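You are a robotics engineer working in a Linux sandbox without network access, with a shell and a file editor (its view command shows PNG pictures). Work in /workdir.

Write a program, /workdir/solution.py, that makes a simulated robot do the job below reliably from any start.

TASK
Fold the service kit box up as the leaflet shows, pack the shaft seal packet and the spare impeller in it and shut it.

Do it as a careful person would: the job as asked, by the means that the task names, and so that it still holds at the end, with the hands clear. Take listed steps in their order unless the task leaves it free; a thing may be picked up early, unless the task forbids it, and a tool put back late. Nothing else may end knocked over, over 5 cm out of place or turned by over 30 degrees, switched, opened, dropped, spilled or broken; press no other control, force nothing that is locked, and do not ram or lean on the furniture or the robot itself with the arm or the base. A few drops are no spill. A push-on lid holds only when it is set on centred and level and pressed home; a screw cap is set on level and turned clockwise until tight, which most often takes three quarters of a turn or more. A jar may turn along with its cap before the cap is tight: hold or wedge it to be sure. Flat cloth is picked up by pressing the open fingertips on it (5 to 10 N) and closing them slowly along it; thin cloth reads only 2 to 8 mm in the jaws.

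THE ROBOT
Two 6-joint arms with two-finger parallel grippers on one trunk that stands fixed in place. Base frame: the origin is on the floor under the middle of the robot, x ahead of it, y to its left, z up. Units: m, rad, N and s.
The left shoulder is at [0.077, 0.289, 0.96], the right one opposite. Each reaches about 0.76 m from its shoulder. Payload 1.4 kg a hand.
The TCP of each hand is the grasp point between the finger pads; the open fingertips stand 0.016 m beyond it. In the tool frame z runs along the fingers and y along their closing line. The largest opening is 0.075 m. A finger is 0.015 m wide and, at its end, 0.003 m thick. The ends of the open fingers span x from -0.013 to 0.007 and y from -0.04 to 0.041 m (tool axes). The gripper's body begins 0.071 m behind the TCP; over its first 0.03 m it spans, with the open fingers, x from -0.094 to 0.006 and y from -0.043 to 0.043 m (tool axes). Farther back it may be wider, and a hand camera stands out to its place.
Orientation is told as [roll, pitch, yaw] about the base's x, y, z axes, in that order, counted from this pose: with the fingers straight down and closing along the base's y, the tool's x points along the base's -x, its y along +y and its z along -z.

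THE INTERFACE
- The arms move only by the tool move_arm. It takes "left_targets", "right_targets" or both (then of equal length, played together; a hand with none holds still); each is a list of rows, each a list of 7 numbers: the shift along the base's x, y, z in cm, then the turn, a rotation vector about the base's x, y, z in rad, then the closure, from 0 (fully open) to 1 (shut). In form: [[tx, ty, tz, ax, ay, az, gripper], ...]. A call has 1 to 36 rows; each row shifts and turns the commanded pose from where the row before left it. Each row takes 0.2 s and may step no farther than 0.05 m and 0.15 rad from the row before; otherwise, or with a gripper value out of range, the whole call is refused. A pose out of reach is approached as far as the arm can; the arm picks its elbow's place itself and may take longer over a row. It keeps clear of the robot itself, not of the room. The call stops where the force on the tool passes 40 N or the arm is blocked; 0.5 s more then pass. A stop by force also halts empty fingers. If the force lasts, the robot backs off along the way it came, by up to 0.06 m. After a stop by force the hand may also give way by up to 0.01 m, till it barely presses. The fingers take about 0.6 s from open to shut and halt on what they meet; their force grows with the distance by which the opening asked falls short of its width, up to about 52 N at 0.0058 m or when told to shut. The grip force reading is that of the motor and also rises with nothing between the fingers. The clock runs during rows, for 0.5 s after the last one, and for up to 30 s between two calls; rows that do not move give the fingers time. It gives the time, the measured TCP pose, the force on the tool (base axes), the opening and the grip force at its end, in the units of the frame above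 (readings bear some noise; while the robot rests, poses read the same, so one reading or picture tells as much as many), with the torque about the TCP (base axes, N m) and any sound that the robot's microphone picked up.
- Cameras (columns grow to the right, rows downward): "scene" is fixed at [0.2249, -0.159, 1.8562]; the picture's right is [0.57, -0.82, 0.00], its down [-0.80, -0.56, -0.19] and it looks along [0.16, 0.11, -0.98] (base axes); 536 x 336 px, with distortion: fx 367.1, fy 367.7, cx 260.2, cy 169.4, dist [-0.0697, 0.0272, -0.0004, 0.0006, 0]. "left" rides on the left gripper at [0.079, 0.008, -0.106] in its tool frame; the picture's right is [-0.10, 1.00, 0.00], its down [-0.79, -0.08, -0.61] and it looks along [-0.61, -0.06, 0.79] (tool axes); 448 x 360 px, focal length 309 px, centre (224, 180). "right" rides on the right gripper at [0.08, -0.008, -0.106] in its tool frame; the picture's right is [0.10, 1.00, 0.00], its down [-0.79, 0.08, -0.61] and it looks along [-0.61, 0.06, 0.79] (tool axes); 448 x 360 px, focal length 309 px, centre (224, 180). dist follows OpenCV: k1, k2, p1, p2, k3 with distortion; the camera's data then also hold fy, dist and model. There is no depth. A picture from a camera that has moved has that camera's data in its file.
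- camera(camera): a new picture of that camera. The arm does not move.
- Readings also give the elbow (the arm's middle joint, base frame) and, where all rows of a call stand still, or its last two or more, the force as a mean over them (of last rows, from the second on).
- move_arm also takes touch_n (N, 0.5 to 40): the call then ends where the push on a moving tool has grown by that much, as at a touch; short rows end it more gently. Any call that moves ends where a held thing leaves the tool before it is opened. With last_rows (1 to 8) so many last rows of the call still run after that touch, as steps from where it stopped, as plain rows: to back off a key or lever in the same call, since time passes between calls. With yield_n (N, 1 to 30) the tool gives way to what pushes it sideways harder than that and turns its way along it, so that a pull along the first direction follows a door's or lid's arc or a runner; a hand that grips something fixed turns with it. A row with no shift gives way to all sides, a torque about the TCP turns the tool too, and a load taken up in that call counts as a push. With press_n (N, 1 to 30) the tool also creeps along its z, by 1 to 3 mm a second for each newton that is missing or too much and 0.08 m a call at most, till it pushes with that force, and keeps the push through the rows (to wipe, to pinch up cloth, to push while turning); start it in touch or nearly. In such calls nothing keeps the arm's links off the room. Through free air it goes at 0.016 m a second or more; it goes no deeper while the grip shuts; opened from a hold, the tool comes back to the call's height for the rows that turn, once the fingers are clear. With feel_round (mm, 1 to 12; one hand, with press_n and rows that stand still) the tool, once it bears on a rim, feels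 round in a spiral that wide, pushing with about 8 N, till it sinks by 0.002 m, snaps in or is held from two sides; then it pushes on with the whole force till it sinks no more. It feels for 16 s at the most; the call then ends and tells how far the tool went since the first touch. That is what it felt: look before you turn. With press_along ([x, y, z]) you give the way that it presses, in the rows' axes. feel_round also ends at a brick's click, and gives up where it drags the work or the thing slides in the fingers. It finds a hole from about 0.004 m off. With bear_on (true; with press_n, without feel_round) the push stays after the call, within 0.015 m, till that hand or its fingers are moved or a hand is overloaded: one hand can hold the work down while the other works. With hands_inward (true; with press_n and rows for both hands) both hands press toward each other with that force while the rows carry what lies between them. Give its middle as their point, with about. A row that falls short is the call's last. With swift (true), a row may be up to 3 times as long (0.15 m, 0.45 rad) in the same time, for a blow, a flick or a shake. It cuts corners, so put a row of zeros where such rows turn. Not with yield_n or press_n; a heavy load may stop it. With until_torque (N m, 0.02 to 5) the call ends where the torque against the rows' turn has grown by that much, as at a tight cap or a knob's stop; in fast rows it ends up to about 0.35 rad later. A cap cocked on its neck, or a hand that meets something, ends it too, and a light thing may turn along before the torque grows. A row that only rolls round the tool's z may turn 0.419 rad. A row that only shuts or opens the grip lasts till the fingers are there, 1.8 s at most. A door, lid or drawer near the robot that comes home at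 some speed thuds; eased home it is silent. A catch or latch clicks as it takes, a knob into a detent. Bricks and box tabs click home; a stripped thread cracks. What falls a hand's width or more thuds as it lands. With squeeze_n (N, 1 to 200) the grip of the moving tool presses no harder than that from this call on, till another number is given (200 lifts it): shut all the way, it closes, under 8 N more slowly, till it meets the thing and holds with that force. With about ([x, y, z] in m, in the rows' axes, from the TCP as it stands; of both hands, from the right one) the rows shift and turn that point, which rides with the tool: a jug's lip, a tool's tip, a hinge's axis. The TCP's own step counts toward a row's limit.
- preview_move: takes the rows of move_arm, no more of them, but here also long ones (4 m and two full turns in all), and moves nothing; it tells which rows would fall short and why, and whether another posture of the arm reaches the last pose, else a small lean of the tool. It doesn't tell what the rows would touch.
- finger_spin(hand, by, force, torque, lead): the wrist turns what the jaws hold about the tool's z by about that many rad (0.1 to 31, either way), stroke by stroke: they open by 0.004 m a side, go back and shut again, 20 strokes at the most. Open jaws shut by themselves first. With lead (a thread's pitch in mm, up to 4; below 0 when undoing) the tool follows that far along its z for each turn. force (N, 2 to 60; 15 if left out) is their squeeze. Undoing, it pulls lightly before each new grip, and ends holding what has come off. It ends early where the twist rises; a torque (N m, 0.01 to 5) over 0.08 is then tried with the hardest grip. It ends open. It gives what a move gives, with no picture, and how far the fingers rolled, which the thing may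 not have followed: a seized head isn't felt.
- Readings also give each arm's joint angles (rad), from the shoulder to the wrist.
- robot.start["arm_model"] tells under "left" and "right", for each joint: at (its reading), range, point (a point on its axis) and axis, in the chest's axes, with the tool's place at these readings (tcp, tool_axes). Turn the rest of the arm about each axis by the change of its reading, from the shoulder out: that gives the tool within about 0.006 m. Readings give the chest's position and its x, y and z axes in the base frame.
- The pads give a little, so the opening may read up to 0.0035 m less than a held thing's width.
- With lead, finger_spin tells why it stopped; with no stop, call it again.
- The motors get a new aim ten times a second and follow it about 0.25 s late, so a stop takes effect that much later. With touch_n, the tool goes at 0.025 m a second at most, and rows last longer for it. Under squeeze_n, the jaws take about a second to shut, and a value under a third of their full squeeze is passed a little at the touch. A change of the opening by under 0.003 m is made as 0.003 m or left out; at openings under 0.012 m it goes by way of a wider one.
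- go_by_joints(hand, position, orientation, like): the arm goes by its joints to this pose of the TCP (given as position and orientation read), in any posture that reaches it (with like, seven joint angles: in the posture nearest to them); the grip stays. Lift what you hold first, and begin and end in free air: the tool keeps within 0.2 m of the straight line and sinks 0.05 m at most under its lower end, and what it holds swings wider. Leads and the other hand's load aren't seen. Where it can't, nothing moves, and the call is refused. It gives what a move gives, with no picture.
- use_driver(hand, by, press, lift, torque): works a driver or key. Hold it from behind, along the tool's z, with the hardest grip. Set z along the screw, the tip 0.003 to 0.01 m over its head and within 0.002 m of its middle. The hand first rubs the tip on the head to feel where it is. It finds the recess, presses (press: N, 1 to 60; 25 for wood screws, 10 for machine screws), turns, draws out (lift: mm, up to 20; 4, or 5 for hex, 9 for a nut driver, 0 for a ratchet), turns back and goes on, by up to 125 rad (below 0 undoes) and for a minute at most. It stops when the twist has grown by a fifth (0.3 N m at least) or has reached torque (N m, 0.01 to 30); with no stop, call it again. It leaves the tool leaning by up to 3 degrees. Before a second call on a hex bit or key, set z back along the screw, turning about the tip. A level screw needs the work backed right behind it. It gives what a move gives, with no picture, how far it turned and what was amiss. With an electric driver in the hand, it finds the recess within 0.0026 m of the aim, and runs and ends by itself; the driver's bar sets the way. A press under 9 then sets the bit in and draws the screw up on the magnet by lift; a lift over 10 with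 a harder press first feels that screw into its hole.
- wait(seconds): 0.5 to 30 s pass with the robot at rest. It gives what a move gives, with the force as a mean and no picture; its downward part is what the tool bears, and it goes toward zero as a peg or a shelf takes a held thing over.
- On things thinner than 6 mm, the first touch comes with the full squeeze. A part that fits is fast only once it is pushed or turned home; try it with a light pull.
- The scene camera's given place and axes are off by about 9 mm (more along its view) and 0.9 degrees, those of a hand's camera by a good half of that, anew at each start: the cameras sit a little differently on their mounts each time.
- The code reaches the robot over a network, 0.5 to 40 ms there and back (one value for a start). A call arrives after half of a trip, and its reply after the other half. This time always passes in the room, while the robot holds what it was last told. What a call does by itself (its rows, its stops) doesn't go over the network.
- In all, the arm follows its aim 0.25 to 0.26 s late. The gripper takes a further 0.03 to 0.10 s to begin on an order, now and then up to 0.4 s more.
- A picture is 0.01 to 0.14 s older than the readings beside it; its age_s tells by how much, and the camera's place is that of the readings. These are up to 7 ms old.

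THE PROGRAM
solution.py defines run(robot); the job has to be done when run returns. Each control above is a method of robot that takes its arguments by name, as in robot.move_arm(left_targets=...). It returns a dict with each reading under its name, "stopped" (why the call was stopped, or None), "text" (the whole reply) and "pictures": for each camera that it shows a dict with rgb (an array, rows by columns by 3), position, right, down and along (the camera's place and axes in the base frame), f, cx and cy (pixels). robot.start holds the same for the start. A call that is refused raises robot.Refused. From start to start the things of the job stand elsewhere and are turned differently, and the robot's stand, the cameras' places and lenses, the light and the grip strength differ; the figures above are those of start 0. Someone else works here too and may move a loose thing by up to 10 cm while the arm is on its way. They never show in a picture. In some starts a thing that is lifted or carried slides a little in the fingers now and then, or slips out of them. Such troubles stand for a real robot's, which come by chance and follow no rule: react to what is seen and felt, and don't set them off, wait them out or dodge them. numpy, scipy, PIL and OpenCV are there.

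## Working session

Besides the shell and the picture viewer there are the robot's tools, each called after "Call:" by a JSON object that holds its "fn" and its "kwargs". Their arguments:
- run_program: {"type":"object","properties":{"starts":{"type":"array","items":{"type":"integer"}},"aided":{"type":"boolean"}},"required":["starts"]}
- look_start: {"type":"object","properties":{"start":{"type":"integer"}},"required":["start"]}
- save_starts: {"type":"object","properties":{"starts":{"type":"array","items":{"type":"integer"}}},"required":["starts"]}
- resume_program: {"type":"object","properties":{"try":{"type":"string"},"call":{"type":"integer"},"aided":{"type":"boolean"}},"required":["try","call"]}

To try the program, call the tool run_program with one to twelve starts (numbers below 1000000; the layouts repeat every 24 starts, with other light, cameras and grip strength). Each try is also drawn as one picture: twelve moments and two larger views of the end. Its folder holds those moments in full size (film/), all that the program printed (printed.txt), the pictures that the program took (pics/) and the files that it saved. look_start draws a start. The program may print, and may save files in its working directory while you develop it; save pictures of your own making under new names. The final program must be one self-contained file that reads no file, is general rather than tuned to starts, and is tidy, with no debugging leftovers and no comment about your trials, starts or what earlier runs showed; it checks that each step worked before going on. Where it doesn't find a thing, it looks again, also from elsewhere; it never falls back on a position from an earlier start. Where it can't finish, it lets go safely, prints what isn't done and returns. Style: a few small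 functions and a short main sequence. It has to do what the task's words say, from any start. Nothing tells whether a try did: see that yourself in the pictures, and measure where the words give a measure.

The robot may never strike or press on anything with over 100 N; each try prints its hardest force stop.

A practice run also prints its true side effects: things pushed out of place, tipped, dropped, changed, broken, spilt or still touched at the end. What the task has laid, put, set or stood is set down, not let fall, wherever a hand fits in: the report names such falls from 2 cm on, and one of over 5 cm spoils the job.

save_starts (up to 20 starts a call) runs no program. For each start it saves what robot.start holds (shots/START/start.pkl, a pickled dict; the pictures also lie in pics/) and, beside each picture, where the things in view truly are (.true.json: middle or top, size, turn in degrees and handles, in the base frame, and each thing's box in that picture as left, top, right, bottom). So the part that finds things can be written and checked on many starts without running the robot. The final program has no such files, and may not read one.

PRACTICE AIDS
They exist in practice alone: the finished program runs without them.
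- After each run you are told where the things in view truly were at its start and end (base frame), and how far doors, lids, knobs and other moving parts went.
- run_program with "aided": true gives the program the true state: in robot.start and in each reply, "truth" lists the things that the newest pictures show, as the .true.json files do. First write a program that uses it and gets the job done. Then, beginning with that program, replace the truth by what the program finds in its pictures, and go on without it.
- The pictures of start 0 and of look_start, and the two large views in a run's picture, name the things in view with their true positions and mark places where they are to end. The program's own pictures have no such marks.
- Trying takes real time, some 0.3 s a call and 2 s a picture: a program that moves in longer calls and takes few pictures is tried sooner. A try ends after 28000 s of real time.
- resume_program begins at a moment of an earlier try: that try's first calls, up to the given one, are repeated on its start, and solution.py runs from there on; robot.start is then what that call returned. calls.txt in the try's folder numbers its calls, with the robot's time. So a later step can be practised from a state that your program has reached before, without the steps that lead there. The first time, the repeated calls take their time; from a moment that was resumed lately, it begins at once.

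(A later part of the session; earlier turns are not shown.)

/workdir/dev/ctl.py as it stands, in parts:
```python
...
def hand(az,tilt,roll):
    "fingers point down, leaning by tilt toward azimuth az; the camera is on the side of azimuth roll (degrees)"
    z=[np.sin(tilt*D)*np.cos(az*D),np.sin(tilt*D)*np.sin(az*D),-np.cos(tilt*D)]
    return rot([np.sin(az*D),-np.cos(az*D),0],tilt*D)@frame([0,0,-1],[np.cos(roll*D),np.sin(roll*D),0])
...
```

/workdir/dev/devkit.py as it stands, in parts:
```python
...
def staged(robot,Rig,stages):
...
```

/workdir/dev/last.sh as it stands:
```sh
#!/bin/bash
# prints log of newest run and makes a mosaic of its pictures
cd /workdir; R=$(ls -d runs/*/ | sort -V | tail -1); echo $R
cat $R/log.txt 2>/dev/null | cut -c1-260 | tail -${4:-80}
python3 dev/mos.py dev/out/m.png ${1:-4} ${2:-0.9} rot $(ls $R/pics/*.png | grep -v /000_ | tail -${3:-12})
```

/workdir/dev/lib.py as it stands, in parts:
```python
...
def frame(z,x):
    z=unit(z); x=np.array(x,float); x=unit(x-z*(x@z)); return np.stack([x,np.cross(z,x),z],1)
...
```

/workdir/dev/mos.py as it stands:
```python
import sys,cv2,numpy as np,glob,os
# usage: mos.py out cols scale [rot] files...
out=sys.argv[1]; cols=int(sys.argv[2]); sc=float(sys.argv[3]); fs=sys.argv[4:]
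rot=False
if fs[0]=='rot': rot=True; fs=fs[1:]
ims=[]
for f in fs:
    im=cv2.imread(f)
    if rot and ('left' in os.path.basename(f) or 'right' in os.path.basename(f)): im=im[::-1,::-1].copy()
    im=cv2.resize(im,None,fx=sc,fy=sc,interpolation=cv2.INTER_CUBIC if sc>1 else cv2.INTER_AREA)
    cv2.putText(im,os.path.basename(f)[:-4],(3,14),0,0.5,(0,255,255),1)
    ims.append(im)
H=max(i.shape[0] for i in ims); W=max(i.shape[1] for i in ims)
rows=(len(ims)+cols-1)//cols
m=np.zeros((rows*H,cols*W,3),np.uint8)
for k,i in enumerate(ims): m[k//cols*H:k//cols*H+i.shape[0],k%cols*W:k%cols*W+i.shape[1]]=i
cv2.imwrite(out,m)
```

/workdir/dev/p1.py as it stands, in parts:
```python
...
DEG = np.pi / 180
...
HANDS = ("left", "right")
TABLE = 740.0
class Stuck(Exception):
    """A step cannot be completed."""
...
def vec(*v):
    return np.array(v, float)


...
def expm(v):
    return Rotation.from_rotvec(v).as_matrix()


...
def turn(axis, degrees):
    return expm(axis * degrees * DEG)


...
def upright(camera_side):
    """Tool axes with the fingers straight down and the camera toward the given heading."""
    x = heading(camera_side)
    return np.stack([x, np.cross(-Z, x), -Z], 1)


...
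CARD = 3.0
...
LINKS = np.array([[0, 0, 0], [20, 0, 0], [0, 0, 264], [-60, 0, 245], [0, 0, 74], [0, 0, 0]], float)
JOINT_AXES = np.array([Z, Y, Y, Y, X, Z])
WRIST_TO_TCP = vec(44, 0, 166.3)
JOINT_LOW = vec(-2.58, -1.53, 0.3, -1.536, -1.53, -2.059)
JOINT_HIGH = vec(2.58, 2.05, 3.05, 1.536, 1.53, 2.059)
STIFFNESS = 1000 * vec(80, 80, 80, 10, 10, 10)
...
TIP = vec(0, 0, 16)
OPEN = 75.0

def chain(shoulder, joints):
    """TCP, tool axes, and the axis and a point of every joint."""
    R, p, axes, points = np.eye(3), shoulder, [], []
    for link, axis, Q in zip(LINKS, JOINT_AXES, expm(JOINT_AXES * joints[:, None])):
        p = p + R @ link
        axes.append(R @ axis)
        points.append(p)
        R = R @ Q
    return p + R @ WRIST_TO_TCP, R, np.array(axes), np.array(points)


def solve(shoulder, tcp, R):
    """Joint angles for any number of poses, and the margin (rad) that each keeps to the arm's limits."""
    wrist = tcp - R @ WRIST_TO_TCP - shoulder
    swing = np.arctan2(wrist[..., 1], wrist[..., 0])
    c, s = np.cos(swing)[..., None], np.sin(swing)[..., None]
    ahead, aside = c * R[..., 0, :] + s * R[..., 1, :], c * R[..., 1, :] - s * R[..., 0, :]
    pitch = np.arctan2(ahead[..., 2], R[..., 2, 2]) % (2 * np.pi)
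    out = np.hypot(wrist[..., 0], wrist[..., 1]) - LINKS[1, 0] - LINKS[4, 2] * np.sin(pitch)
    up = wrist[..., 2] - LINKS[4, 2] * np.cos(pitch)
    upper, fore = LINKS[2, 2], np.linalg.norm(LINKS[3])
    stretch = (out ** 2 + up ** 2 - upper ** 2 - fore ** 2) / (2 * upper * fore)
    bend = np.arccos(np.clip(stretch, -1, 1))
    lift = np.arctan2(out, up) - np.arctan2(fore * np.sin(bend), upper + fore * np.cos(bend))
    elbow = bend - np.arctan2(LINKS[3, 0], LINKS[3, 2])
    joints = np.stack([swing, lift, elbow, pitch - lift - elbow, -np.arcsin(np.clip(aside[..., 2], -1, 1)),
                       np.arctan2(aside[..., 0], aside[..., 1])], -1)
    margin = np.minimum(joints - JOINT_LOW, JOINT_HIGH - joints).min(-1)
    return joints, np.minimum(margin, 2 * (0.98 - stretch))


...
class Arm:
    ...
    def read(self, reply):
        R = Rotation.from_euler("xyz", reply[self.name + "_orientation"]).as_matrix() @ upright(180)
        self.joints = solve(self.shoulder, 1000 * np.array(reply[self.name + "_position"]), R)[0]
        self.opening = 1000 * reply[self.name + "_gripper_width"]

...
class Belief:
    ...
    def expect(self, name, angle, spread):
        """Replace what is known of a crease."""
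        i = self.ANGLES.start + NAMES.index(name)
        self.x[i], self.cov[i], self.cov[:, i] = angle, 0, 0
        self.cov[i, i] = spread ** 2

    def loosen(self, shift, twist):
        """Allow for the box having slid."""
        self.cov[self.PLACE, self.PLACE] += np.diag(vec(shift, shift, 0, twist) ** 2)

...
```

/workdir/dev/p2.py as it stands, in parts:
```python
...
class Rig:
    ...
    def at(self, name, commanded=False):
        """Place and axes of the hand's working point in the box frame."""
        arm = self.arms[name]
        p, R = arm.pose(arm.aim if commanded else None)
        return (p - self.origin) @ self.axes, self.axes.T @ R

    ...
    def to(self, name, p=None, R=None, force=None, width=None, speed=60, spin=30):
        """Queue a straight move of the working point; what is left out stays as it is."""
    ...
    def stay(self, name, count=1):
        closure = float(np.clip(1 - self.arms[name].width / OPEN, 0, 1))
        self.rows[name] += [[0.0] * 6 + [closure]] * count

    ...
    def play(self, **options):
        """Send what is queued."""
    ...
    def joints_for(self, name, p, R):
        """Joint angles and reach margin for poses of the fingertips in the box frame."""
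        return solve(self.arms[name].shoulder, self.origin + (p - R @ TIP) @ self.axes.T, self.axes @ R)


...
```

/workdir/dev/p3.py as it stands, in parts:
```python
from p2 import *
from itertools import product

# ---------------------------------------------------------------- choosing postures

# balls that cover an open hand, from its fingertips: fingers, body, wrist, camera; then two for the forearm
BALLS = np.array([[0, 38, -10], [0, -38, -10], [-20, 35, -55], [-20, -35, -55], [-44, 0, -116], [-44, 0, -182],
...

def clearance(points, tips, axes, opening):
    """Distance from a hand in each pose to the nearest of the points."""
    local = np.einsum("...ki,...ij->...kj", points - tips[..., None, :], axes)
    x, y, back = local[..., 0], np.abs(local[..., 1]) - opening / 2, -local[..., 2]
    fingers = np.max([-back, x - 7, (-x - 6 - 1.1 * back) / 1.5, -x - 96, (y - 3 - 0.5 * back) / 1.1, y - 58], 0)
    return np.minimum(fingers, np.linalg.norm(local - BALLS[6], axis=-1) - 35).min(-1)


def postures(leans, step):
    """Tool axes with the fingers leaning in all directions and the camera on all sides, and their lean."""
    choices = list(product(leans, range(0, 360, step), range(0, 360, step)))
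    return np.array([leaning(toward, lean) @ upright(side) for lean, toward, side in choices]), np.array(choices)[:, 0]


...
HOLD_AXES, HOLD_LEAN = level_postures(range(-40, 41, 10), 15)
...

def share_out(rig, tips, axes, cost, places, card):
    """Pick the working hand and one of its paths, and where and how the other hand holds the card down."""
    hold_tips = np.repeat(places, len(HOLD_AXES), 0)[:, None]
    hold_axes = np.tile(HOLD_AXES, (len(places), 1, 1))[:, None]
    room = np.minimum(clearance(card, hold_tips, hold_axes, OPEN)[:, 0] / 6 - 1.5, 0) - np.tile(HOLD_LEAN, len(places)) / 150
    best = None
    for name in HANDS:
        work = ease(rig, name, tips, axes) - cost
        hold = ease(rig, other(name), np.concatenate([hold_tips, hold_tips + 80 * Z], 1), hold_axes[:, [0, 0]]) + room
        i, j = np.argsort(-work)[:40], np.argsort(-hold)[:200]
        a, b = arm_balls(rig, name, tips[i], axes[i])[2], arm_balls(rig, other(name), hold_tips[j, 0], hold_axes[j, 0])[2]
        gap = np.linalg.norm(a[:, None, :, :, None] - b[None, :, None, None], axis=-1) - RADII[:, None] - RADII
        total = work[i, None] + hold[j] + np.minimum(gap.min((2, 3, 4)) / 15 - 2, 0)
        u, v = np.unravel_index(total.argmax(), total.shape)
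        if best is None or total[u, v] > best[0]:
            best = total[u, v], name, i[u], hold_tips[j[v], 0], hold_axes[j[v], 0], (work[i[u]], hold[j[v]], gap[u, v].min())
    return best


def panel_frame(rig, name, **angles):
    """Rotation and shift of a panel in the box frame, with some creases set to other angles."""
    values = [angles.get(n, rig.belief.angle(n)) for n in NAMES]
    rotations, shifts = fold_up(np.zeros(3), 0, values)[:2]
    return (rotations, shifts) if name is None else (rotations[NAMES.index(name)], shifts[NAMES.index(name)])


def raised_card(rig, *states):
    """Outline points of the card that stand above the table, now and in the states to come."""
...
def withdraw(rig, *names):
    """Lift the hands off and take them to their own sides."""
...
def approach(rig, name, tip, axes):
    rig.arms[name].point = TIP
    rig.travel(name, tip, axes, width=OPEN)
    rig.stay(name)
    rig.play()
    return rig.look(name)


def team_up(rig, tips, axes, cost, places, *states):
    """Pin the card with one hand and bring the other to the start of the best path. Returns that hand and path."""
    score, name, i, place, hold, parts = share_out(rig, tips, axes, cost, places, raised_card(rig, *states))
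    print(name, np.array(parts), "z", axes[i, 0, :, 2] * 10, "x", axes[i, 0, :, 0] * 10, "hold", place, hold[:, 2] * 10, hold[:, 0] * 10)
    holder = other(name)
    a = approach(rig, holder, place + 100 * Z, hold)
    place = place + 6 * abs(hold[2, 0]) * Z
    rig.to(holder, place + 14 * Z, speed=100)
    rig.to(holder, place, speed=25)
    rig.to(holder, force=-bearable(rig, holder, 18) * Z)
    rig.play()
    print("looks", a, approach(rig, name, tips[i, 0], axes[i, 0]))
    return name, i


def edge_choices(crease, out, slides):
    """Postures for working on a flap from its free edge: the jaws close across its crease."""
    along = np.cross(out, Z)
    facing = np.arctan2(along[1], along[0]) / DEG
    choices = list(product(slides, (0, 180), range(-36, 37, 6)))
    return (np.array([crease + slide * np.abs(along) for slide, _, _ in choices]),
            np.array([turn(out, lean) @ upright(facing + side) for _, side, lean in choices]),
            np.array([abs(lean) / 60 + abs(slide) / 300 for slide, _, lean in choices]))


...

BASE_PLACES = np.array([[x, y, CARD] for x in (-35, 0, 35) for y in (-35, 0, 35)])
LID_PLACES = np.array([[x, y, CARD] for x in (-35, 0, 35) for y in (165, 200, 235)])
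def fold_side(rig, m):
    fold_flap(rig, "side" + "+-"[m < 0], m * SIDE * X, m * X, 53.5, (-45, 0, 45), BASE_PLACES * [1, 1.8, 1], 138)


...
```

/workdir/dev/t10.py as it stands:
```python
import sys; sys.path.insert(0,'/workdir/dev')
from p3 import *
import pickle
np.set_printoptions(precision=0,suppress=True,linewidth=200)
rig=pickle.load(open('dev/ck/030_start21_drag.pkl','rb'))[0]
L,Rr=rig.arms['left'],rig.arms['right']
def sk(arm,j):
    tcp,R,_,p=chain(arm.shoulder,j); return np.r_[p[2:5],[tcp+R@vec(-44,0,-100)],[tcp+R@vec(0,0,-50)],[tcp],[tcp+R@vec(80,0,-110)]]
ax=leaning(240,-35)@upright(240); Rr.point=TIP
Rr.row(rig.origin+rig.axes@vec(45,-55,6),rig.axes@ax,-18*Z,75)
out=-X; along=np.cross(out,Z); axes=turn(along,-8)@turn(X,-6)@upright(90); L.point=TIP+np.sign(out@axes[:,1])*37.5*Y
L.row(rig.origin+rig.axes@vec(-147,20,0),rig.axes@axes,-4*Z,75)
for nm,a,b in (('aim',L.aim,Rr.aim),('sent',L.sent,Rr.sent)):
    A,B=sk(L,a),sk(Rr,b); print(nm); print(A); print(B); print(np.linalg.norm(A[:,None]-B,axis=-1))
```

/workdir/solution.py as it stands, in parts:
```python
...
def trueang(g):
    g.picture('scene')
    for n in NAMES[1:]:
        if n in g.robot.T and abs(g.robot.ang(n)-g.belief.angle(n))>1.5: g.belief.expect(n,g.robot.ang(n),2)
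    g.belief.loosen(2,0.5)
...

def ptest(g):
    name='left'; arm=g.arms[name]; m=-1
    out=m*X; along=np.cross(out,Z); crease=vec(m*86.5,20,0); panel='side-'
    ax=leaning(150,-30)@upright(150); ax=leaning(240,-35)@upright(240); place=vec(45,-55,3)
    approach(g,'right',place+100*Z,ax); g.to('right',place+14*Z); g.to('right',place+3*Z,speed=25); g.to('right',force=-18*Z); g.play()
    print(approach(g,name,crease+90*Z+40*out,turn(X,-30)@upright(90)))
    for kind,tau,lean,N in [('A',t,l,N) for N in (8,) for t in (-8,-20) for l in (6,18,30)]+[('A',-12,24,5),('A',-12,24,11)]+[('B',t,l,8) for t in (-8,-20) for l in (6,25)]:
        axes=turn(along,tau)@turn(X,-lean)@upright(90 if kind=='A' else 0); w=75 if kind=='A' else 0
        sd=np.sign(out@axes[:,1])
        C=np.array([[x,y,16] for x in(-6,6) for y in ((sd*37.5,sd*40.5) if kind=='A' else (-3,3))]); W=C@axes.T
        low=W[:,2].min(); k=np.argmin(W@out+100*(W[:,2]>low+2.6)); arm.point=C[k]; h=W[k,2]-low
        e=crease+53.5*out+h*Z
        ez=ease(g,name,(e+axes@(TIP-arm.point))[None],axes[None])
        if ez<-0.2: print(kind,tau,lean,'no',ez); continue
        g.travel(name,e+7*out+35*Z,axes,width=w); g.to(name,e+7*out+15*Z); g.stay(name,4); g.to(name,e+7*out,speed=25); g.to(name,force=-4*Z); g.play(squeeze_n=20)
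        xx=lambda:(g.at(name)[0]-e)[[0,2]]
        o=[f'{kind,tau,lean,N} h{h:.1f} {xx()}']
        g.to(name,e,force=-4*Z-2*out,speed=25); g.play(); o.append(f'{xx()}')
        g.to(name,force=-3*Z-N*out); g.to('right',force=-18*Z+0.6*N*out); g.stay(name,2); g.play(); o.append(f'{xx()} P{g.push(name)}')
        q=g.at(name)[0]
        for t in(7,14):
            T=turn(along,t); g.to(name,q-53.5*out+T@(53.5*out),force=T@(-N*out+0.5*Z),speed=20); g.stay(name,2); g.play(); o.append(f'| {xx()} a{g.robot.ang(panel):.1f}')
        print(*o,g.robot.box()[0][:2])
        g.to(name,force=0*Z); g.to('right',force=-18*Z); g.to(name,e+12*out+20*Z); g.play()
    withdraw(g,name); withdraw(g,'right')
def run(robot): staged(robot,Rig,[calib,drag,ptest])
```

```bash
cd /workdir; python3 - <<'EOF'
s=open('dev/p1.py').read()
a=s.index('def chain('); b=s.index('def solve(')
s=s[:a]+'''def chain(shoulder, joints):
    """TCP, tool axes, and the axis and a point of every joint, for any number of postures."""
    turns = expm((JOINT_AXES * joints[..., None]).reshape(-1, 3)).reshape(*joints.shape, 3, 3)
    R, p, axes, points = np.broadcast_to(np.eye(3), turns[..., 0, :, :].shape), shoulder, [], []
    for k in range(6):
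        p = p + R @ LINKS[k]
        axes.append(R @ JOINT_AXES[k])
        points.append(p)
        R = R @ turns[..., k, :, :]
    return p + R @ WRIST_TO_TCP, R, np.stack(axes, -2), np.stack(points, -2)


'''+s[b:]
open('dev/p1.py','w').write(s)

s=open('dev/p3.py').read()
a=s.index('# balls that'); b=s.index('def clearance')
s=s[:a]+'''# balls that cover an open hand, from its TCP: fingers, body, wrist, camera; then two for the forearm
BALLS = np.array([[0, 38, 6], [0, -38, 6], [-28, 38, -50], [-28, -38, -50], [-44, 0, -100], [-44, 0, -166],
                  [85, 0, -120], [25, 0, -110]], float)
RADII = vec(10, 10, 42, 42, 62, 70, 30, 28, 68, 55)
READY = {"left": vec(300, 330, 930), "right": vec(300, -330, 930)}


def other(name):
    return HANDS[name == "left"]


def bearable(rig, name, tips, force):
    """A downward force, cut to what the shoulder may exert at this reach."""
    reach = np.linalg.norm((rig.origin + tips @ rig.axes.T - rig.arms[name].shoulder)[..., :2], axis=-1)
    return np.minimum(force, 10500 / reach)


def rate(rig, name, tips, axes, press=0):
    """How well an arm follows each path (1 is comfortable, below 0 impossible), and where its balls pass.

    The robot's own guards watch the commanded posture, which a press leads far beyond the true one: both count.
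    """
    shoulder = rig.arms[name].shoulder
    joints, margin = rig.joints_for(name, tips, axes)
    if np.any(press):
        tcp, R, joint_axes, points = chain(shoulder, joints)
        lever = np.cross(joint_axes, (tcp + R @ TIP)[..., None, :] - points)[..., 2]
        led = joints - lever * bearable(rig, name, tips, press)[..., None] / STIFFNESS
        joints = np.concatenate([joints, led], -2)
        margin = np.minimum(margin, 0.08 + np.minimum(led - JOINT_LOW, JOINT_HIGH - led).min(-1))
    tcp, R, _, points = chain(shoulder, joints)
    balls = np.concatenate([tcp[..., None, :] + BALLS @ R.swapaxes(-1, -2), points[..., 3:4, :],
                            0.6 * points[..., 3:4, :] + 0.4 * points[..., 2:3, :]], -2)
    x, z = balls[..., :8, 0], balls[..., :8, 2]
    trunk = np.hypot(np.maximum(x - 140, 0), np.maximum(np.abs(z - 843) - 53, 0)) - np.clip(RADII[:8], 30, 58)
    camera = z[..., :margin.shape[-1], 6].min(-1) - TABLE - 45
    worst = np.min([margin.min(-1) / 0.15, trunk.min((-1, -2)) / 20, camera / 20], 0)
    return np.minimum(worst, 1.5) - 0.1 * np.abs(joints[..., 5]).max(-1), balls


'''+s[b:]
a=s.index('def share_out'); b=s.index('def panel_frame')
s=s[:a]+'''def share_out(rig, tips, axes, cost, places, card):
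    """Pick the working hand and one of its paths, and where and how the other hand holds the card down."""
    hold_tips = np.repeat(places, len(HOLD_AXES), 0)[:, None]
    hold_axes = np.tile(HOLD_AXES, (len(places), 1, 1))[:, None]
    room = np.minimum(clearance(card, hold_tips, hold_axes, OPEN)[:, 0] / 6 - 1.5, 0) - np.tile(HOLD_LEAN, len(places)) / 150
    best = None
    for name in HANDS:
        work, a = rate(rig, name, tips, axes)
        hold, b = rate(rig, other(name), hold_tips, hold_axes, HOLD)
        work, hold = work - cost, np.minimum(hold, rate(rig, other(name), hold_tips + 90 * Z, hold_axes)[0]) + room
        i, j = np.argsort(-work)[:40], np.argsort(-hold)[:250]
        gap = cdist(a[i].reshape(-1, 3), b[j].reshape(-1, 3)).reshape(len(i), -1, len(RADII), len(j), 2, len(RADII))
        gap = ((gap.min((1, 4)) - RADII).min(-1) - RADII[:, None]).min(1)
        total = work[i, None] + hold[j] + np.minimum(gap / 12 - 2, 0)
        u, v = np.unravel_index(total.argmax(), total.shape)
        if best is None or total[u, v] > best[0]:
            best = total[u, v], name, i[u], hold_tips[j[v], 0], hold_axes[j[v], 0], (work[i[u]], hold[j[v]], gap[u, v])
    return best


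'''+s[b:]
s=s.replace("from itertools import product","from itertools import product\nfrom scipy.spatial.distance import cdist\nHOLD = 15")
s=s.replace("np.linalg.norm(local - BALLS[6], axis=-1)","np.linalg.norm(local + TIP - BALLS[6], axis=-1)")
s=s.replace("bearable(rig, holder, 18)","bearable(rig, holder, place, HOLD)")
a=s.index('def edge_choices'); b=s.index('BASE_PLACES =')
s=s[:a]+'''def jaws_across(out, side, lean, tilt):
    """Tool axes with the jaws closing across a crease; the fingers lean along it and tilt toward the free edge."""
    along = np.cross(out, Z)
    return turn(along, tilt) @ turn(out, lean) @ upright(np.arctan2(along[1], along[0]) / DEG + side)


def finger(out, axes, opening=OPEN):
    """The fingertip that lies farther along `out`, in the tool frame."""
    return TIP + np.sign(out @ axes[:, 1]) * opening / 2 * Y


def poses(out, stations):
    """Hand poses for stations of (place of the fingertip farther along `out`, tool axes)."""
    return (np.array([[place + R @ (TIP - finger(out, R)) for place, R in path] for path in stations]),
            np.array([[R for _, R in path] for path in stations]))


def pinch_up(rig, crease, out, length, slides):
    """Pin the card inside a crease with one finger, squeeze the flap's edge with the other, and tilt the hand."""
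    along = np.abs(np.cross(out, Z))
    choices = list(product(slides, (0, 180), range(-18, 19, 6), (30, 36, 42)))
    tips, axes = poses(-out, [[(crease + slide * along + (length - 70) * out + up * Z, jaws_across(out, side, lean, t))
                               for up, t in ((90, -4), (0, -4), (0, tilt))] for slide, side, lean, tilt in choices])
    cost = np.array([abs(lean) / 40 + abs(slide) / 300 - tilt / 25 for slide, _, lean, tilt in choices])
    cost -= np.minimum(clearance(raised_card(rig), tips, axes, OPEN).min(1) / 6 - 1, 0)
    scores = {name: rate(rig, name, tips, axes, vec(0, 24, 24))[0] - cost for name in HANDS}
    name = max(HANDS, key=lambda n: scores[n].max())
    i = scores[name].argmax()
    (slide, side, lean, tilt), arm = choices[i], rig.arms[name]
    print("pinch", name, choices[i], scores[name][i] + cost[i], approach(rig, name, tips[i, 0], axes[i, 0]))
    axes = axes[i, 0]
    pin = crease + slide * along + (length - 70) * out + (CARD + 6 * abs(axes[2, 0])) * Z
    press = bearable(rig, name, pin, 24)
    arm.point = finger(-out, axes)
    rig.to(name, pin + 14 * Z, speed=100)
    rig.stay(name, 2)
    rig.to(name, pin, speed=25)
    rig.to(name, force=-press * Z)
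    rig.play()
    arm.point = finger(-out, axes, 70)
    rig.to(name, pin, width=0)
    rig.stay(name, 5)
    rig.play(squeeze_n=press / 2)
    rig.debug(f"pinched {press:.0f}", name)
    for degrees, seconds in ((0, 0), (12, 0), (tilt, 7)):
        arm.point = finger(-out, axes, arm.opening)
        pin[:2] = rig.at(name)[0][:2]
        rig.to(name, pin, jaws_across(out, side, lean, degrees), spin=20)
        rig.stay(name, 1 + 5 * seconds)
        rig.play()
        rig.debug("tilted", name)
        held = arm.opening > 45 and rig.grip[name] > 2
        if not held:
            break
    rig.to(name, force=np.zeros(3))
    arm.point = finger(-out, axes)
    rig.to(name, pin + 6 * Z + 8 * out, width=OPEN)
    rig.stay(name, 3)
    withdraw(rig, name)
    return held


def hook_place(out, length, angle, tilt):
    """The fingertip under a flap that stands at this angle, 13 mm inside its edge."""
    c, s = np.cos(angle * DEG), np.sin(angle * DEG)
    radius, behind = length - 13, CARD / 2 + 13 / np.tan(min(angle - tilt, 90) * DEG)
    return (radius * c + behind * s) * out + max(4, CARD / 2 + radius * s - behind * c) * Z


def sweep_over(rig, panel, crease, out, length, slides, places, over):
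    """Hook one finger under a lifted flap, carry it past upright and hold it there till the crease has set."""
    along, angles = np.abs(np.cross(out, Z)), np.linspace(22, over, 14)
    choices = list(product(slides, (0, 180), range(-36, 37, 9), (0, -10, -20)))

    def path(slide, side, lean, hook, angles):
        start, tilts = crease + slide * along + 6 * abs(np.sin(lean * DEG)) * Z, np.interp(angles, (40, 90), (hook, 0))
        return [(start + (length + 10) * out + up * Z, jaws_across(out, side, lean, hook)) for up in (90, 5)] + [
            (start + hook_place(out, length, a, t), jaws_across(out, side, lean, t)) for a, t in zip(angles, tilts)]

    cost = np.array([abs(lean) / 80 + abs(slide) / 300 + hook / 40 for slide, _, lean, hook in choices])
    name, i = team_up(rig, *poses(out, [path(*c, vec(50, 90, over)) for c in choices]), cost, places, {panel: over})
    print(choices[i])
    stations = path(*choices[i], angles)
    rig.arms[name].point = finger(out, stations[0][1])
    rig.to(name, *stations[1])
    for k, (angle, station) in enumerate(zip(angles, stations[2:])):
        normal = np.cos(angle * DEG) * Z - np.sin(angle * DEG) * out
        rig.to(name, *station, force=angle / 70 * normal - np.interp(angle, (45, 90), (1.5, 0)) * out, speed=30)
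        if k in (0, 2, 5): rig.play(); rig.debug(f"swept {angle:.0f} {station[0]}", name)
    rig.stay(name, 50)
    rig.play()
    rig.debug("over", name)
    for station in stations[:6:-1]:
        rig.to(name, *station, force=np.zeros(3))
    withdraw(rig, name)
    withdraw(rig, other(name))


def fold_flap(rig, panel, crease, out, length, slides, places, over):
    if not any(pinch_up(rig, crease, out, length, slides) for _ in range(4)):
        raise Stuck("the " + panel + " could not be lifted")
    rig.belief.expect(panel, 25, 6)
    sweep_over(rig, panel, crease, out, length, slides, places, over)


'''+s[b:]
open('dev/p3.py','w').write(s)
s=open('/workdir/solution.py').read()
s=s[:s.index('def ptest(')]+"def run(robot): staged(robot,Rig,[calib,drag,side1,side2,ear1,ear2])\n"
open('/workdir/solution.py','w').write(s)
EOF
cat >> dev/t10.py <<'EOF'
def bl(arm,j):
    tcp,R,_,p=chain(arm.shoulder,j); return np.r_[tcp+BALLS@R.T,p[3:4],0.6*p[3:4]+0.4*p[2:3]]
print((cdist(bl(L,L.sent),bl(Rr,Rr.sent))-RADII-RADII[:,None]).min(),(cdist(bl(L,L.aim),bl(Rr,Rr.aim))-RADII-RADII[:,None]).min())
EOF
python3 dev/t10.py | tail -1
```

```text
8.25671532849394 8.708814004711513
```

Call:
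{"fn": "resume_program", "kwargs": {"try": "030_start21", "call": 32, "aided": true}}

```text
start 21: the program ran to its end; ended at 129 s after 25 calls; force stops 0; side effects: none; picture: runs/042_start21/film.png
truly, at the start (base frame, m): service kit box middle [0.501, 0.055, 0.741], turned 19.0 degrees; shaft seal packet middle [0.767, -0.179, 0.749], turned -83.0 degrees; service kit box inside top [0.5, 0.056, 0.743], turned 19.0 degrees; spare impeller middle [0.632, -0.221, 0.748], turned -42.0 degrees; service kit box lid flap middle [0.407, 0.334, 0.741], turned to 0.0 degrees (shut 90.0, open 0.0); service kit box left front ear middle [0.426, -0.079, 0.741], turned to -0.0 degrees (shut 90.0, open 0.0); service kit box lid middle [0.436, 0.245, 0.741], turned to 0.0 degrees (shut 90.0, open 0.0); service kit box left side middle [0.393, 0.018, 0.741], turned to -0.0 degrees (shut 90.0, open 0.0); service kit box left lid wing middle [0.339, 0.216, 0.741], turned to 0.0 degrees (shut 90.0, open 0.0); service kit box right lid wing middle [0.532, 0.281, 0.741], turned to 0.0 degrees (shut 90.0, open 0.0); service kit box inner wall middle [0.552, -0.1, 0.741], turned to -0.0 degrees (shut 90.0, open 0.0); service kit box wall top middle [0.543, -0.072, 0.741], turned to -0.0 degrees (shut 90.0, open 0.0); service kit box front wall middle [0.534, -0.043, 0.741], turned to -0.0 degrees (shut 90.0, open 0.0); service kit box left back ear middle [0.361, 0.116, 0.741], turned to 0.0 degrees (shut 90.0, open 0.0); service kit box back wall middle [0.468, 0.152, 0.741], turned to -0.0 degrees (shut 90.0, open 0.0); service kit box right back ear middle [0.575, 0.188, 0.741], turned to 0.0 degrees (shut 90.0, open 0.0)
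truly, at the end (base frame, m): service kit box middle [0.463, 0.082, 0.742], turned 19.0 degrees; shaft seal packet middle [0.767, -0.179, 0.749], turned -83.0 degrees; service kit box inside top [0.462, 0.083, 0.743], turned 19.0 degrees; spare impeller middle [0.632, -0.221, 0.748], turned -42.0 degrees; service kit box lid flap middle [0.368, 0.361, 0.742], turned to 0.0 degrees (shut 90.0, open 0.0); service kit box left lid wing middle [0.3, 0.242, 0.742], turned to 0.3 degrees (shut 90.0, open 0.0); service kit box lid middle [0.398, 0.272, 0.742], turned to -0.0 degrees (shut 90.0, open 0.0); service kit box left back ear middle [0.323, 0.142, 0.742], turned to 0.0 degrees (shut 90.0, open 0.0); service kit box right lid wing middle [0.494, 0.308, 0.742], turned to 0.2 degrees (shut 90.0, open 0.0); service kit box back wall middle [0.429, 0.179, 0.742], turned to 0.0 degrees (shut 90.0, open 0.0); service kit box right back ear middle [0.537, 0.215, 0.742], turned to 1.2 degrees (shut 90.0, open 0.0); service kit box left front ear middle [0.388, -0.052, 0.742], turned to 0.0 degrees (shut 90.0, open 0.0); service kit box left side middle [0.355, 0.045, 0.742], turned to 0.1 degrees (shut 90.0, open 0.0); service kit box inner wall middle [0.515, -0.072, 0.742], turned to -0.0 degrees (shut 90.0, open 0.0); service kit box wall top middle [0.505, -0.045, 0.742], turned to 0.5 degrees (shut 90.0, open 0.0); service kit box right side middle [0.57, 0.118, 0.742], turned to 0.0 degrees (shut 90.0, open 0.0)
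truly, parts that move: service kit box lid flap turns from 90 (shut) to 0 (open) degrees: 0 at the start, 0 to 0 on the way, 0 at the end; service kit box left front ear turns from 90 (shut) to 0 (open) degrees: -0 at the start, -0 to -0 on the way, 0 at the end; service kit box lid turns from 90 (shut) to 0 (open) degrees: 0 at the start, -0.2 to 0 on the way, -0 at the end; service kit box left side turns from 90 (shut) to 0 (open) degrees: -0 at the start, -0 to 0.1 on the way, 0.1 at the end; service kit box left lid wing turns from 90 (shut) to 0 (open) degrees: 0 at the start, 0 to 0.3 on the way, 0.3 at the end; service kit box right lid wing turns from 90 (shut) to 0 (open) degrees: 0 at the start, 0 to 0.2 on the way, 0.2 at the end; service kit box inner wall turns from 90 (shut) to 0 (open) degrees: -0 at the start, -0 to -0 on the way, -0 at the end; service kit box wall top turns from 90 (shut) to 0 (open) degrees: -0 at the start, -0 to 0.6 on the way, 0.5 at the end
```

```bash
cd /workdir; dev/last.sh 4 0.8 12 2>&1| grep -v '^    \|^  File'
```

```text
runs/042_start21/
resume (np.float64(0.00040000000000001146), '/workdir/dev/ck/030_start21_drag.key')
pinch left (45, 180, -18, 42) 1.4011956323762673 1.0
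[36 66s] pinched 22 l:[72.2 47.9  1.6] P[ -0.2   0.8 -19. ] w68.6 g10.3 box[447  76 741] 18 t0 
[37 67s] tilted l:[72.3 47.4  2. ] P[ -0.1   1.  -21.4] w68.5 g9.4 box[447  76 741] 18 t0 s+=3
[38 69s] tilted l:[63.5 48.3  0.9] P[ -0.    1.5 -20.2] w50.1 g0.1 box[448  77 741] 19 t0 
pinch left (45, 180, -18, 42) 1.400670261699168 0.0
[43 86s] pinched 22 l:[77.4 47.6  1.8] P[ -0.4   0.8 -18.2] w54.3 g4.4 box[452  79 741] 19 t0 be+=1
[44 87s] tilted l:[80.3 48.2  1.7] P[  0.    1.5 -19. ] w39.3 g3.8 box[453  79 741] 19 t0 be+=1
pinch left (45, 180, -18, 42) 1.400670261699168 0.0
[49 103s] pinched 22 l:[77.4 47.8  2.1] P[ -0.4   0.9 -17.9] w50.4 g2.5 box[457  80 741] 19 t0 be+=1
[50 104s] tilted l:[82.8 48.2  1.5] P[  0.    1.4 -19.4] w37.1 g2.7 box[457  80 741] 19 t0 be+=1
pinch left (45, 180, -18, 42) 1.400670261699168 0.0
[55 121s] pinched 22 l:[77.7 47.8  2.1] P[ -0.4   0.8 -18.4] w51.9 g4.4 box[459  81 741] 19 t0 be+=1
[56 122s] tilted l:[84.  48.3  1.8] P[  0.1   1.1 -20.6] w41.0 g1.2 box[460  81 741] 19 t0 be+=1
Traceback (most recent call last):
p1.Stuck: the side+ could not be lifted

[57 129s] failed l:[-63.6 297.6 189.8] P[ 0.3  0.3 -1.9] w75.0 g0.1 r:[-256.6 -332.9  189.4] P[ 0.3 -0.1 -2. ] w75.0 g0.0 box[463  82 742] 19 t0 be+=1 | est[448.7  63.4 742.5  17. ] 
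```

```bash
cd /workdir; python3 - <<'EOF'
s=open('dev/p3.py').read()
a=s.index('def pinch_up'); b=s.index('def hook_place')
s=s[:a]+'''# flap: point on its crease, direction to its free edge, length, where along the crease a hand may take it
FLAPS = {"flap": (FLAP * Y, Y, 44.7, (-35, 0, 35)), "inner": (-136.5 * Y, -Y, 49.3, (-12, 0, 12))}
for _m, _tag in ((1, "+"), (-1, "-")):
    FLAPS["side" + _tag] = (_m * SIDE * X, _m * X, 53.5, (-45, 0, 45))
    FLAPS["wing" + _tag] = (_m * WING * X + 215 * Y, _m * X, 45.5, (-15, 0, 15))


def pinch_up(rig, panel):
    """Pin the card inside a crease with one finger, squeeze the flap's edge with the other, and tilt the hand.

    The jaws go on closing while the hand tilts, so the inner finger slides into the crease and the hold never slackens.
    """
    crease, out, length, slides = FLAPS[panel]
    along = np.abs(np.cross(out, Z))
    choices = list(product(slides, (0, 180), range(-24, 25, 6), (30, 36, 42)))
    tips, axes = poses(-out, [[(crease + slide * along - 16 * out + up * Z, jaws_across(out, side, lean, t))
                               for up, t in ((90, -4), (0, -4), (0, tilt))] for slide, side, lean, tilt in choices])
    cost = np.array([abs(lean) / 40 + abs(slide) / 300 - tilt / 25 for slide, _, lean, tilt in choices])
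    cost -= np.minimum(clearance(raised_card(rig), tips, axes, OPEN).min(1) / 6 - 1, 0)
    scores = {name: rate(rig, name, tips, axes, vec(0, 24, 24))[0] - cost for name in HANDS}
    name = max(HANDS, key=lambda n: scores[n].max())
    i = scores[name].argmax()
    (slide, side, lean, tilt), arm = choices[i], rig.arms[name]
    print("pinch", panel, name, choices[i], scores[name][i] + cost[i], approach(rig, name, tips[i, 0], axes[i, 0]))
    axes = axes[i, 0]
    crease = crease + slide * along + (CARD + 6 * abs(axes[2, 0])) * Z
    press = bearable(rig, name, crease, 22)
    arm.point = finger(-out, axes, length + 21.5)
    rig.to(name, crease - 16 * out + 14 * Z, width=length + 21.5, speed=100)
    rig.stay(name, 2)
    rig.to(name, crease - 16 * out, speed=25)
    rig.to(name, force=-press * Z)
    rig.play(squeeze_n=press / 2.2)
    arm.point = finger(-out, axes, length + 16)
    rig.to(name, crease - 16 * out, width=0)
    rig.stay(name, 5)
    rig.play()
    rig.debug(f"pinched {press:.0f}", name)
    arm.point = finger(out, axes, arm.opening)
    edge = rig.at(name)[0] * [1, 1, 0] + crease[2] * Z
    crease = edge - length * out
    for degrees in (2, 8, 14, 20, 26):
        opening = np.interp(degrees, (-4, 20), (arm.opening, length + 2))
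        arm.point = finger(-out, axes, opening)
        rig.to(name, edge - opening * out, jaws_across(out, side, lean, degrees), spin=200, speed=200)
    rig.play(squeeze_n=20)
    rig.debug("tilted", name)
    held = arm.opening > length - 6 and rig.grip[name] > 2
    if held:
        rig.to(name, R=jaws_across(out, side, lean, tilt), spin=20)
        rig.stay(name, 35)
        rig.play()
        rig.debug("tilted", name)
    rig.to(name, force=np.zeros(3))
    rig.to(name, crease + 6 * Z, width=OPEN)
    rig.stay(name, 3)
    withdraw(rig, name)
    rig.belief.loosen(4, 1.5)
    rig.belief.expect(panel, 25 * held, 6)
    return held


'''+s[b:]
a=s.index('def sweep_over'); b=s.index('    along, angles')
s=s[:a]+'''def sweep_over(rig, panel, places, over):
    """Hook one finger under a lifted flap, carry it past upright and hold it there till the crease has set."""
    crease, out, length, slides = FLAPS[panel]
'''+s[b:]
a=s.index('def fold_flap'); b=s.index('BASE_PLACES =')
s=s[:a]+'''def fold_flap(rig, panel, places, over):
    if not any(pinch_up(rig, panel) for _ in range(4)):
        raise Stuck("the " + panel + " could not be lifted")
    sweep_over(rig, panel, places, over)


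'''+s[b:]
s=s.replace('''fold_flap(rig, "side" + "+-"[m < 0], m * SIDE * X, m * X, 53.5, (-45, 0, 45), BASE_PLACES * [1, 1.8, 1], 138)''','''fold_flap(rig, "side" + "+-"[m < 0], BASE_PLACES * [1, 1.8, 1], 138)''')
open('dev/p3.py','w').write(s)
s=open('/workdir/solution.py').read()
s=s[:s.index('def run(')]+'''def ptest(g):
    for p in ('flap','wing+','wing-','inner','side+','side-'):
        try: print(pinch_up(g,p))
        except Stuck as e: print(str(e)[:100]); withdraw(g,*HANDS)
        trueang(g)
def run(robot): staged(robot,Rig,[calib,drag,ptest])
'''
open('/workdir/solution.py','w').write(s)
EOF
```

```text
(no output)
```

Call:
{"fn": "resume_program", "kwargs": {"try": "030_start21", "call": 32, "aided": true}}

```text
start 21: the program ran to its end; ended at 208 s after 54 calls; force stops 0; side effects: none; picture: runs/043_start21/film.png
truly, at the start (base frame, m): service kit box middle [0.501, 0.055, 0.741], turned 19.0 degrees; shaft seal packet middle [0.767, -0.179, 0.749], turned -83.0 degrees; service kit box inside top [0.5, 0.056, 0.743], turned 19.0 degrees; spare impeller middle [0.632, -0.221, 0.748], turned -42.0 degrees; service kit box lid flap middle [0.407, 0.334, 0.741], turned to 0.0 degrees (shut 90.0, open 0.0); service kit box left front ear middle [0.426, -0.079, 0.741], turned to -0.0 degrees (shut 90.0, open 0.0); service kit box lid middle [0.436, 0.245, 0.741], turned to 0.0 degrees (shut 90.0, open 0.0); service kit box left side middle [0.393, 0.018, 0.741], turned to -0.0 degrees (shut 90.0, open 0.0); service kit box left lid wing middle [0.339, 0.216, 0.741], turned to 0.0 degrees (shut 90.0, open 0.0); service kit box right lid wing middle [0.532, 0.281, 0.741], turned to 0.0 degrees (shut 90.0, open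 0.0); service kit box inner wall middle [0.552, -0.1, 0.741], turned to -0.0 degrees (shut 90.0, open 0.0); service kit box wall top middle [0.543, -0.072, 0.741], turned to -0.0 degrees (shut 90.0, open 0.0); service kit box front wall middle [0.534, -0.043, 0.741], turned to -0.0 degrees (shut 90.0, open 0.0); service kit box left back ear middle [0.361, 0.116, 0.741], turned to 0.0 degrees (shut 90.0, open 0.0); service kit box back wall middle [0.468, 0.152, 0.741], turned to -0.0 degrees (shut 90.0, open 0.0); service kit box right back ear middle [0.575, 0.188, 0.741], turned to 0.0 degrees (shut 90.0, open 0.0)
truly, at the end (base frame, m): service kit box middle [0.447, 0.072, 0.741], turned 19.0 degrees; shaft seal packet middle [0.767, -0.179, 0.749], turned -83.0 degrees; service kit box inside top [0.446, 0.074, 0.743], turned 19.0 degrees; spare impeller middle [0.632, -0.221, 0.748], turned -42.0 degrees; service kit box lid flap middle [0.352, 0.349, 0.75], turned to 23.1 degrees (shut 90.0, open 0.0); service kit box left lid wing middle [0.286, 0.233, 0.75], turned to 23.3 degrees (shut 90.0, open 0.0); service kit box lid middle [0.382, 0.263, 0.741], turned to 0.0 degrees (shut 90.0, open 0.0); service kit box right lid wing middle [0.476, 0.298, 0.749], turned to 23.0 degrees (shut 90.0, open 0.0); service kit box left back ear middle [0.308, 0.133, 0.75], turned to 0.3 degrees (shut 90.0, open 0.0); service kit box back wall middle [0.413, 0.17, 0.741], turned to -0.0 degrees (shut 90.0, open 0.0); service kit box right back ear middle [0.521, 0.206, 0.743], turned to 0.2 degrees (shut 90.0, open 0.0); service kit box left front ear middle [0.374, -0.061, 0.75], turned to 0.2 degrees (shut 90.0, open 0.0); service kit box left side middle [0.341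, 0.036, 0.75], turned to 18.5 degrees (shut 90.0, open 0.0); service kit box inner wall middle [0.498, -0.08, 0.751], turned to 21.0 degrees (shut 90.0, open 0.0); service kit box wall top middle [0.49, -0.054, 0.742], turned to 0.0 degrees (shut 90.0, open 0.0); service kit box right side middle [0.554, 0.109, 0.743], turned to 3.9 degrees (shut 90.0, open 0.0)
truly, parts that move: service kit box lid flap turns from 90 (shut) to 0 (open) degrees: 0 at the start, 0 to 45.4 on the way, 23.1 at the end; service kit box left front ear turns from 90 (shut) to 0 (open) degrees: -0 at the start, -0 to 0.2 on the way, 0.2 at the end; service kit box lid turns from 90 (shut) to 0 (open) degrees: 0 at the start, -0.1 to 0.3 on the way, 0 at the end; service kit box left side turns from 90 (shut) to 0 (open) degrees: -0 at the start, -0 to 43 on the way, 18.5 at the end; service kit box left lid wing turns from 90 (shut) to 0 (open) degrees: 0 at the start, 0 to 45.6 on the way, 23.3 at the end; service kit box right lid wing turns from 90 (shut) to 0 (open) degrees: 0 at the start, 0 to 45.5 on the way, 23 at the end; service kit box inner wall turns from 90 (shut) to 0 (open) degrees: -0 at the start, -0.2 to 42.5 on the way, 21 at the end; service kit box wall top turns from 90 (shut) to 0 (open) degrees: -0 at the start, -0 to 11.3 on the way, 0 at the end
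```

```bash
cd /workdir; rm -f dev/ck/*ptest*; dev/last.sh 4 0.8 12 2>&1| grep -v '^    \|^  File'
```

```text
runs/043_start21/
resume (np.float64(0.00040000000000001146), '/workdir/dev/ck/030_start21_drag.key')
pinch flap left (0, 180, 0, 42) 1.4317225967210134 0.8225806451612904
[36 65s] pinched 22 l:[ -1.2 260.3   2.5] P[ -0.5   0.5 -20.8] w59.4 g12.6 box[444  77 742] 18 t0 
[37 67s] tilted l:[ -0.5 265.8   4.7] P[  0.3   1.4 -20.8] w52.5 g7.2 box[444  77 742] 18 t0 fl=34
[39 76s] tilted l:[  0.3 269.7   2.2] P[ -0.2   1.3 -21.7] w40.8 g16.0 box[444  76 742] 18 t0 fl=45
True
pinch wing+ left (0, 180, 0, 42) 1.3806285032935424 0.96875
[45 91s] pinched 22 l:[ 69.3 213.2   1.9] P[ -0.5   1.1 -20.8] w58.2 g11.8 box[445  75 742] 18 t0 fl=23
[46 93s] tilted l:[ 71.4 213.8   1.8] P[  0.1   1.  -20.3] w50.3 g6.6 box[445  75 742] 18 t0 fl=23 w+=34
[48 101s] tilted l:[ 75.7 213.3  -1.9] P[ -1.7   1.  -19.2] w41.1 g16.5 box[445  74 742] 18 t0 fl=23 w+=46
   ! 49 ['stopped in row 8 (left hand): the held thing left the tool; the commanded pose is now the measured one']
a move was cut short: stopped in row 8 (left hand): the held thing left the tool; the commanded pose
pinch wing- left (0, 0, 0, 42) 1.3715070992212814 1.0
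[55 118s] pinched 22 l:[-70.7 215.3   2.8] P[  0.7   0.7 -21.3] w57.5 g9.4 box[443  73 742] 19 t0 fl=23 w+=23
[56 120s] tilted l:[-75.6 215.3   4.6] P[ -1.3   1.2 -24.8] w51.5 g7.3 box[443  73 742] 19 t0 fl=23 w-=34 w+=23
[58 129s] tilted l:[-79.9 215.5   1.9] P[ -0.9   0.7 -22.5] w41.3 g15.4 box[443  73 742] 19 t0 fl=23 w-=46 w+=23
True
pinch inner right (0, 0, 18, 42) 1.4633956684600666 0.9875
[64 145s] pinched 22 r:[  -0.2 -127.5   -0.8] P[  0.2   0.7 -19.4] w62.1 g10.5 box[444  70 742] 18 t0 fl=23 w-=23 w+=23
[65 146s] tilted r:[   0.9 -132.4    1.3] P[  0.2   0.2 -18.8] w53.0 g15.2 box[444  70 742] 18 t0 fl=23 w-=23 w+=23 in=16 tp=11
[67 155s] tilted r:[   2.  -133.6    0.3] P[  0.6   0.3 -20.3] w46.4 g16.9 box[444  70 742] 18 t0 fl=23 w-=23 w+=23 in=42 tp=2
True
pinch side+ left (0, 180, -24, 42) 1.4039806927850491 0.9883720930232558
[73 171s] pinched 20 l:[73.5  4.6  2.6] P[ -0.2   0.4 -18.5] w66.6 g10.5 box[446  71 741] 18 t0 fl=23 w-=23 w+=23 in=21
[74 172s] tilted l:[71.5  8.7  0.1] P[  1.3   0.7 -20.5] w47.2 g0.0 box[447  72 741] 19 t0 fl=23 w-=23 w+=23 in=21 s+=4
False
pinch side- left (0, 0, 18, 42) 1.4154845832349157 0.9615384615384616
[80 189s] pinched 22 l:[-78.8   5.7   2.9] P[  0.8   0.  -20.6] w65.3 g13.4 box[446  72 741] 19 t0 fl=23 w-=23 w+=23 in=21 s+=4
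[81 191s] tilted l:[-84.3   2.7   5.4] P[  0.    0.4 -22.4] w53.2 g7.3 box[446  72 741] 19 t0 fl=23 s-=29 w-=23 w+=23 in=21 s+=4
[83 200s] tilted l:[-85.    1.6   3.7] P[ -0.1   0.7 -21.7] w48.2 g17.0 box[446  72 741] 19 t0 fl=23 s-=43 w-=23 w+=23 in=21 s+=4
True
[86 208s] == ptest box[447  72 741] 19 t0 fl=23 s-=18 w-=23 w+=23 in=21 s+=4 | est[451.3  60.7 743.   17.9] s-=18 s+=4 in=22 fl=23 w-=23 w+=23
```

```bash
cd /workdir; python3 - <<'EOF'
s=open('dev/p3.py').read()
a=s.index('    for degrees in (2, 8, 14'); b=s.index('    withdraw(rig, name)\n    rig.belief.loosen(4')
s=s[:a]+'''    for degrees, opening in zip((3, 10, 17, 24), np.linspace(arm.opening, length - 1, 5)[1:]):
        arm.point, arm.width = finger(-out, axes, opening), opening
        rig.to(name, edge - opening * out, jaws_across(out, side, lean, degrees), spin=200, speed=200)
    rig.play(squeeze_n=200)
    rig.debug("tilted", name)
    held = rig.grip[name] > 2
    if held:
        arm.width = 0
        rig.stay(name, 2)
        rig.to(name, R=jaws_across(out, side, lean, tilt), spin=15)
        rig.stay(name, 35)
        rig.play(squeeze_n=20)
        rig.debug("tilted", name)
        held = arm.opening > length - 10
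    arm.width = length + 15
    rig.stay(name, 3)
    rig.to(name, force=np.zeros(3))
'''+s[b:]
s=s.replace("return np.minimum(worst, 1.5)","return np.minimum(worst, 1)")
open('dev/p3.py','w').write(s)
EOF
```

```text
(no output)
```

Call:
{"fn": "resume_program", "kwargs": {"try": "030_start21", "call": 32, "aided": true}}

```text
start 21: the program ran to its end; ended at 166 s after 44 calls; force stops 1, the hardest at 40 N; side effects: none; picture: runs/044_start21/film.png
truly, at the start (base frame, m): service kit box middle [0.501, 0.055, 0.741], turned 19.0 degrees; shaft seal packet middle [0.767, -0.179, 0.749], turned -83.0 degrees; service kit box inside top [0.5, 0.056, 0.743], turned 19.0 degrees; spare impeller middle [0.632, -0.221, 0.748], turned -42.0 degrees; service kit box lid flap middle [0.407, 0.334, 0.741], turned to 0.0 degrees (shut 90.0, open 0.0); service kit box left front ear middle [0.426, -0.079, 0.741], turned to -0.0 degrees (shut 90.0, open 0.0); service kit box lid middle [0.436, 0.245, 0.741], turned to 0.0 degrees (shut 90.0, open 0.0); service kit box left side middle [0.393, 0.018, 0.741], turned to -0.0 degrees (shut 90.0, open 0.0); service kit box left lid wing middle [0.339, 0.216, 0.741], turned to 0.0 degrees (shut 90.0, open 0.0); service kit box right lid wing middle [0.532, 0.281, 0.741], turned to 0.0 degrees (shut 90.0, open 0.0); service kit box inner wall middle [0.552, -0.1, 0.741], turned to -0.0 degrees (shut 90.0, open 0.0); service kit box wall top middle [0.543, -0.072, 0.741], turned to -0.0 degrees (shut 90.0, open 0.0); service kit box front wall middle [0.534, -0.043, 0.741], turned to -0.0 degrees (shut 90.0, open 0.0); service kit box left back ear middle [0.361, 0.116, 0.741], turned to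 0.0 degrees (shut 90.0, open 0.0); service kit box back wall middle [0.468, 0.152, 0.741], turned to -0.0 degrees (shut 90.0, open 0.0); service kit box right back ear middle [0.575, 0.188, 0.741], turned to 0.0 degrees (shut 90.0, open 0.0)
truly, at the end (base frame, m): service kit box middle [0.445, 0.071, 0.741], turned 19.0 degrees; shaft seal packet middle [0.767, -0.179, 0.749], turned -83.0 degrees; service kit box inside top [0.444, 0.072, 0.743], turned 19.0 degrees; spare impeller middle [0.632, -0.221, 0.748], turned -42.0 degrees; service kit box lid flap middle [0.351, 0.35, 0.742], turned to 0.3 degrees (shut 90.0, open 0.0); service kit box left lid wing middle [0.284, 0.232, 0.749], turned to 21.6 degrees (shut 90.0, open 0.0); service kit box lid middle [0.38, 0.262, 0.742], turned to -0.2 degrees (shut 90.0, open 0.0); service kit box right lid wing middle [0.476, 0.297, 0.742], turned to 0.5 degrees (shut 90.0, open 0.0); service kit box back wall middle [0.412, 0.169, 0.742], turned to 0.1 degrees (shut 90.0, open 0.0); service kit box left back ear middle [0.305, 0.132, 0.742], turned to 0.3 degrees (shut 90.0, open 0.0); service kit box right back ear middle [0.519, 0.204, 0.742], turned to 0.3 degrees (shut 90.0, open 0.0); service kit box left front ear middle [0.37, -0.062, 0.742], turned to 0.1 degrees (shut 90.0, open 0.0); service kit box left side middle [0.337, 0.035, 0.742], turned to 0.1 degrees (shut 90.0, open 0.0); service kit box inner wall middle [0.497, -0.083, 0.742], turned to 0.9 degrees (shut 90.0, open 0.0); service kit box wall top middle [0.487, -0.055, 0.742], turned to -0.4 degrees (shut 90.0, open 0.0); service kit box right side middle [0.552, 0.107, 0.742], turned to 1.2 degrees (shut 90.0, open 0.0)
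truly, parts that move: service kit box lid flap turns from 90 (shut) to 0 (open) degrees: 0 at the start, 0 to 0.3 on the way, 0.3 at the end; service kit box left front ear turns from 90 (shut) to 0 (open) degrees: -0 at the start, -0 to 0.1 on the way, 0.1 at the end; service kit box lid turns from 90 (shut) to 0 (open) degrees: 0 at the start, -0.2 to 0.1 on the way, -0.2 at the end; service kit box left side turns from 90 (shut) to 0 (open) degrees: -0 at the start, -0 to 0.1 on the way, 0.1 at the end; service kit box left lid wing turns from 90 (shut) to 0 (open) degrees: 0 at the start, 0 to 43.8 on the way, 21.6 at the end; service kit box right lid wing turns from 90 (shut) to 0 (open) degrees: 0 at the start, 0 to 0.5 on the way, 0.5 at the end; service kit box inner wall turns from 90 (shut) to 0 (open) degrees: -0 at the start, -0 to 1.4 on the way, 0.9 at the end; service kit box wall top turns from 90 (shut) to 0 (open) degrees: -0 at the start, -0.5 to 0.6 on the way, -0.4 at the end
```

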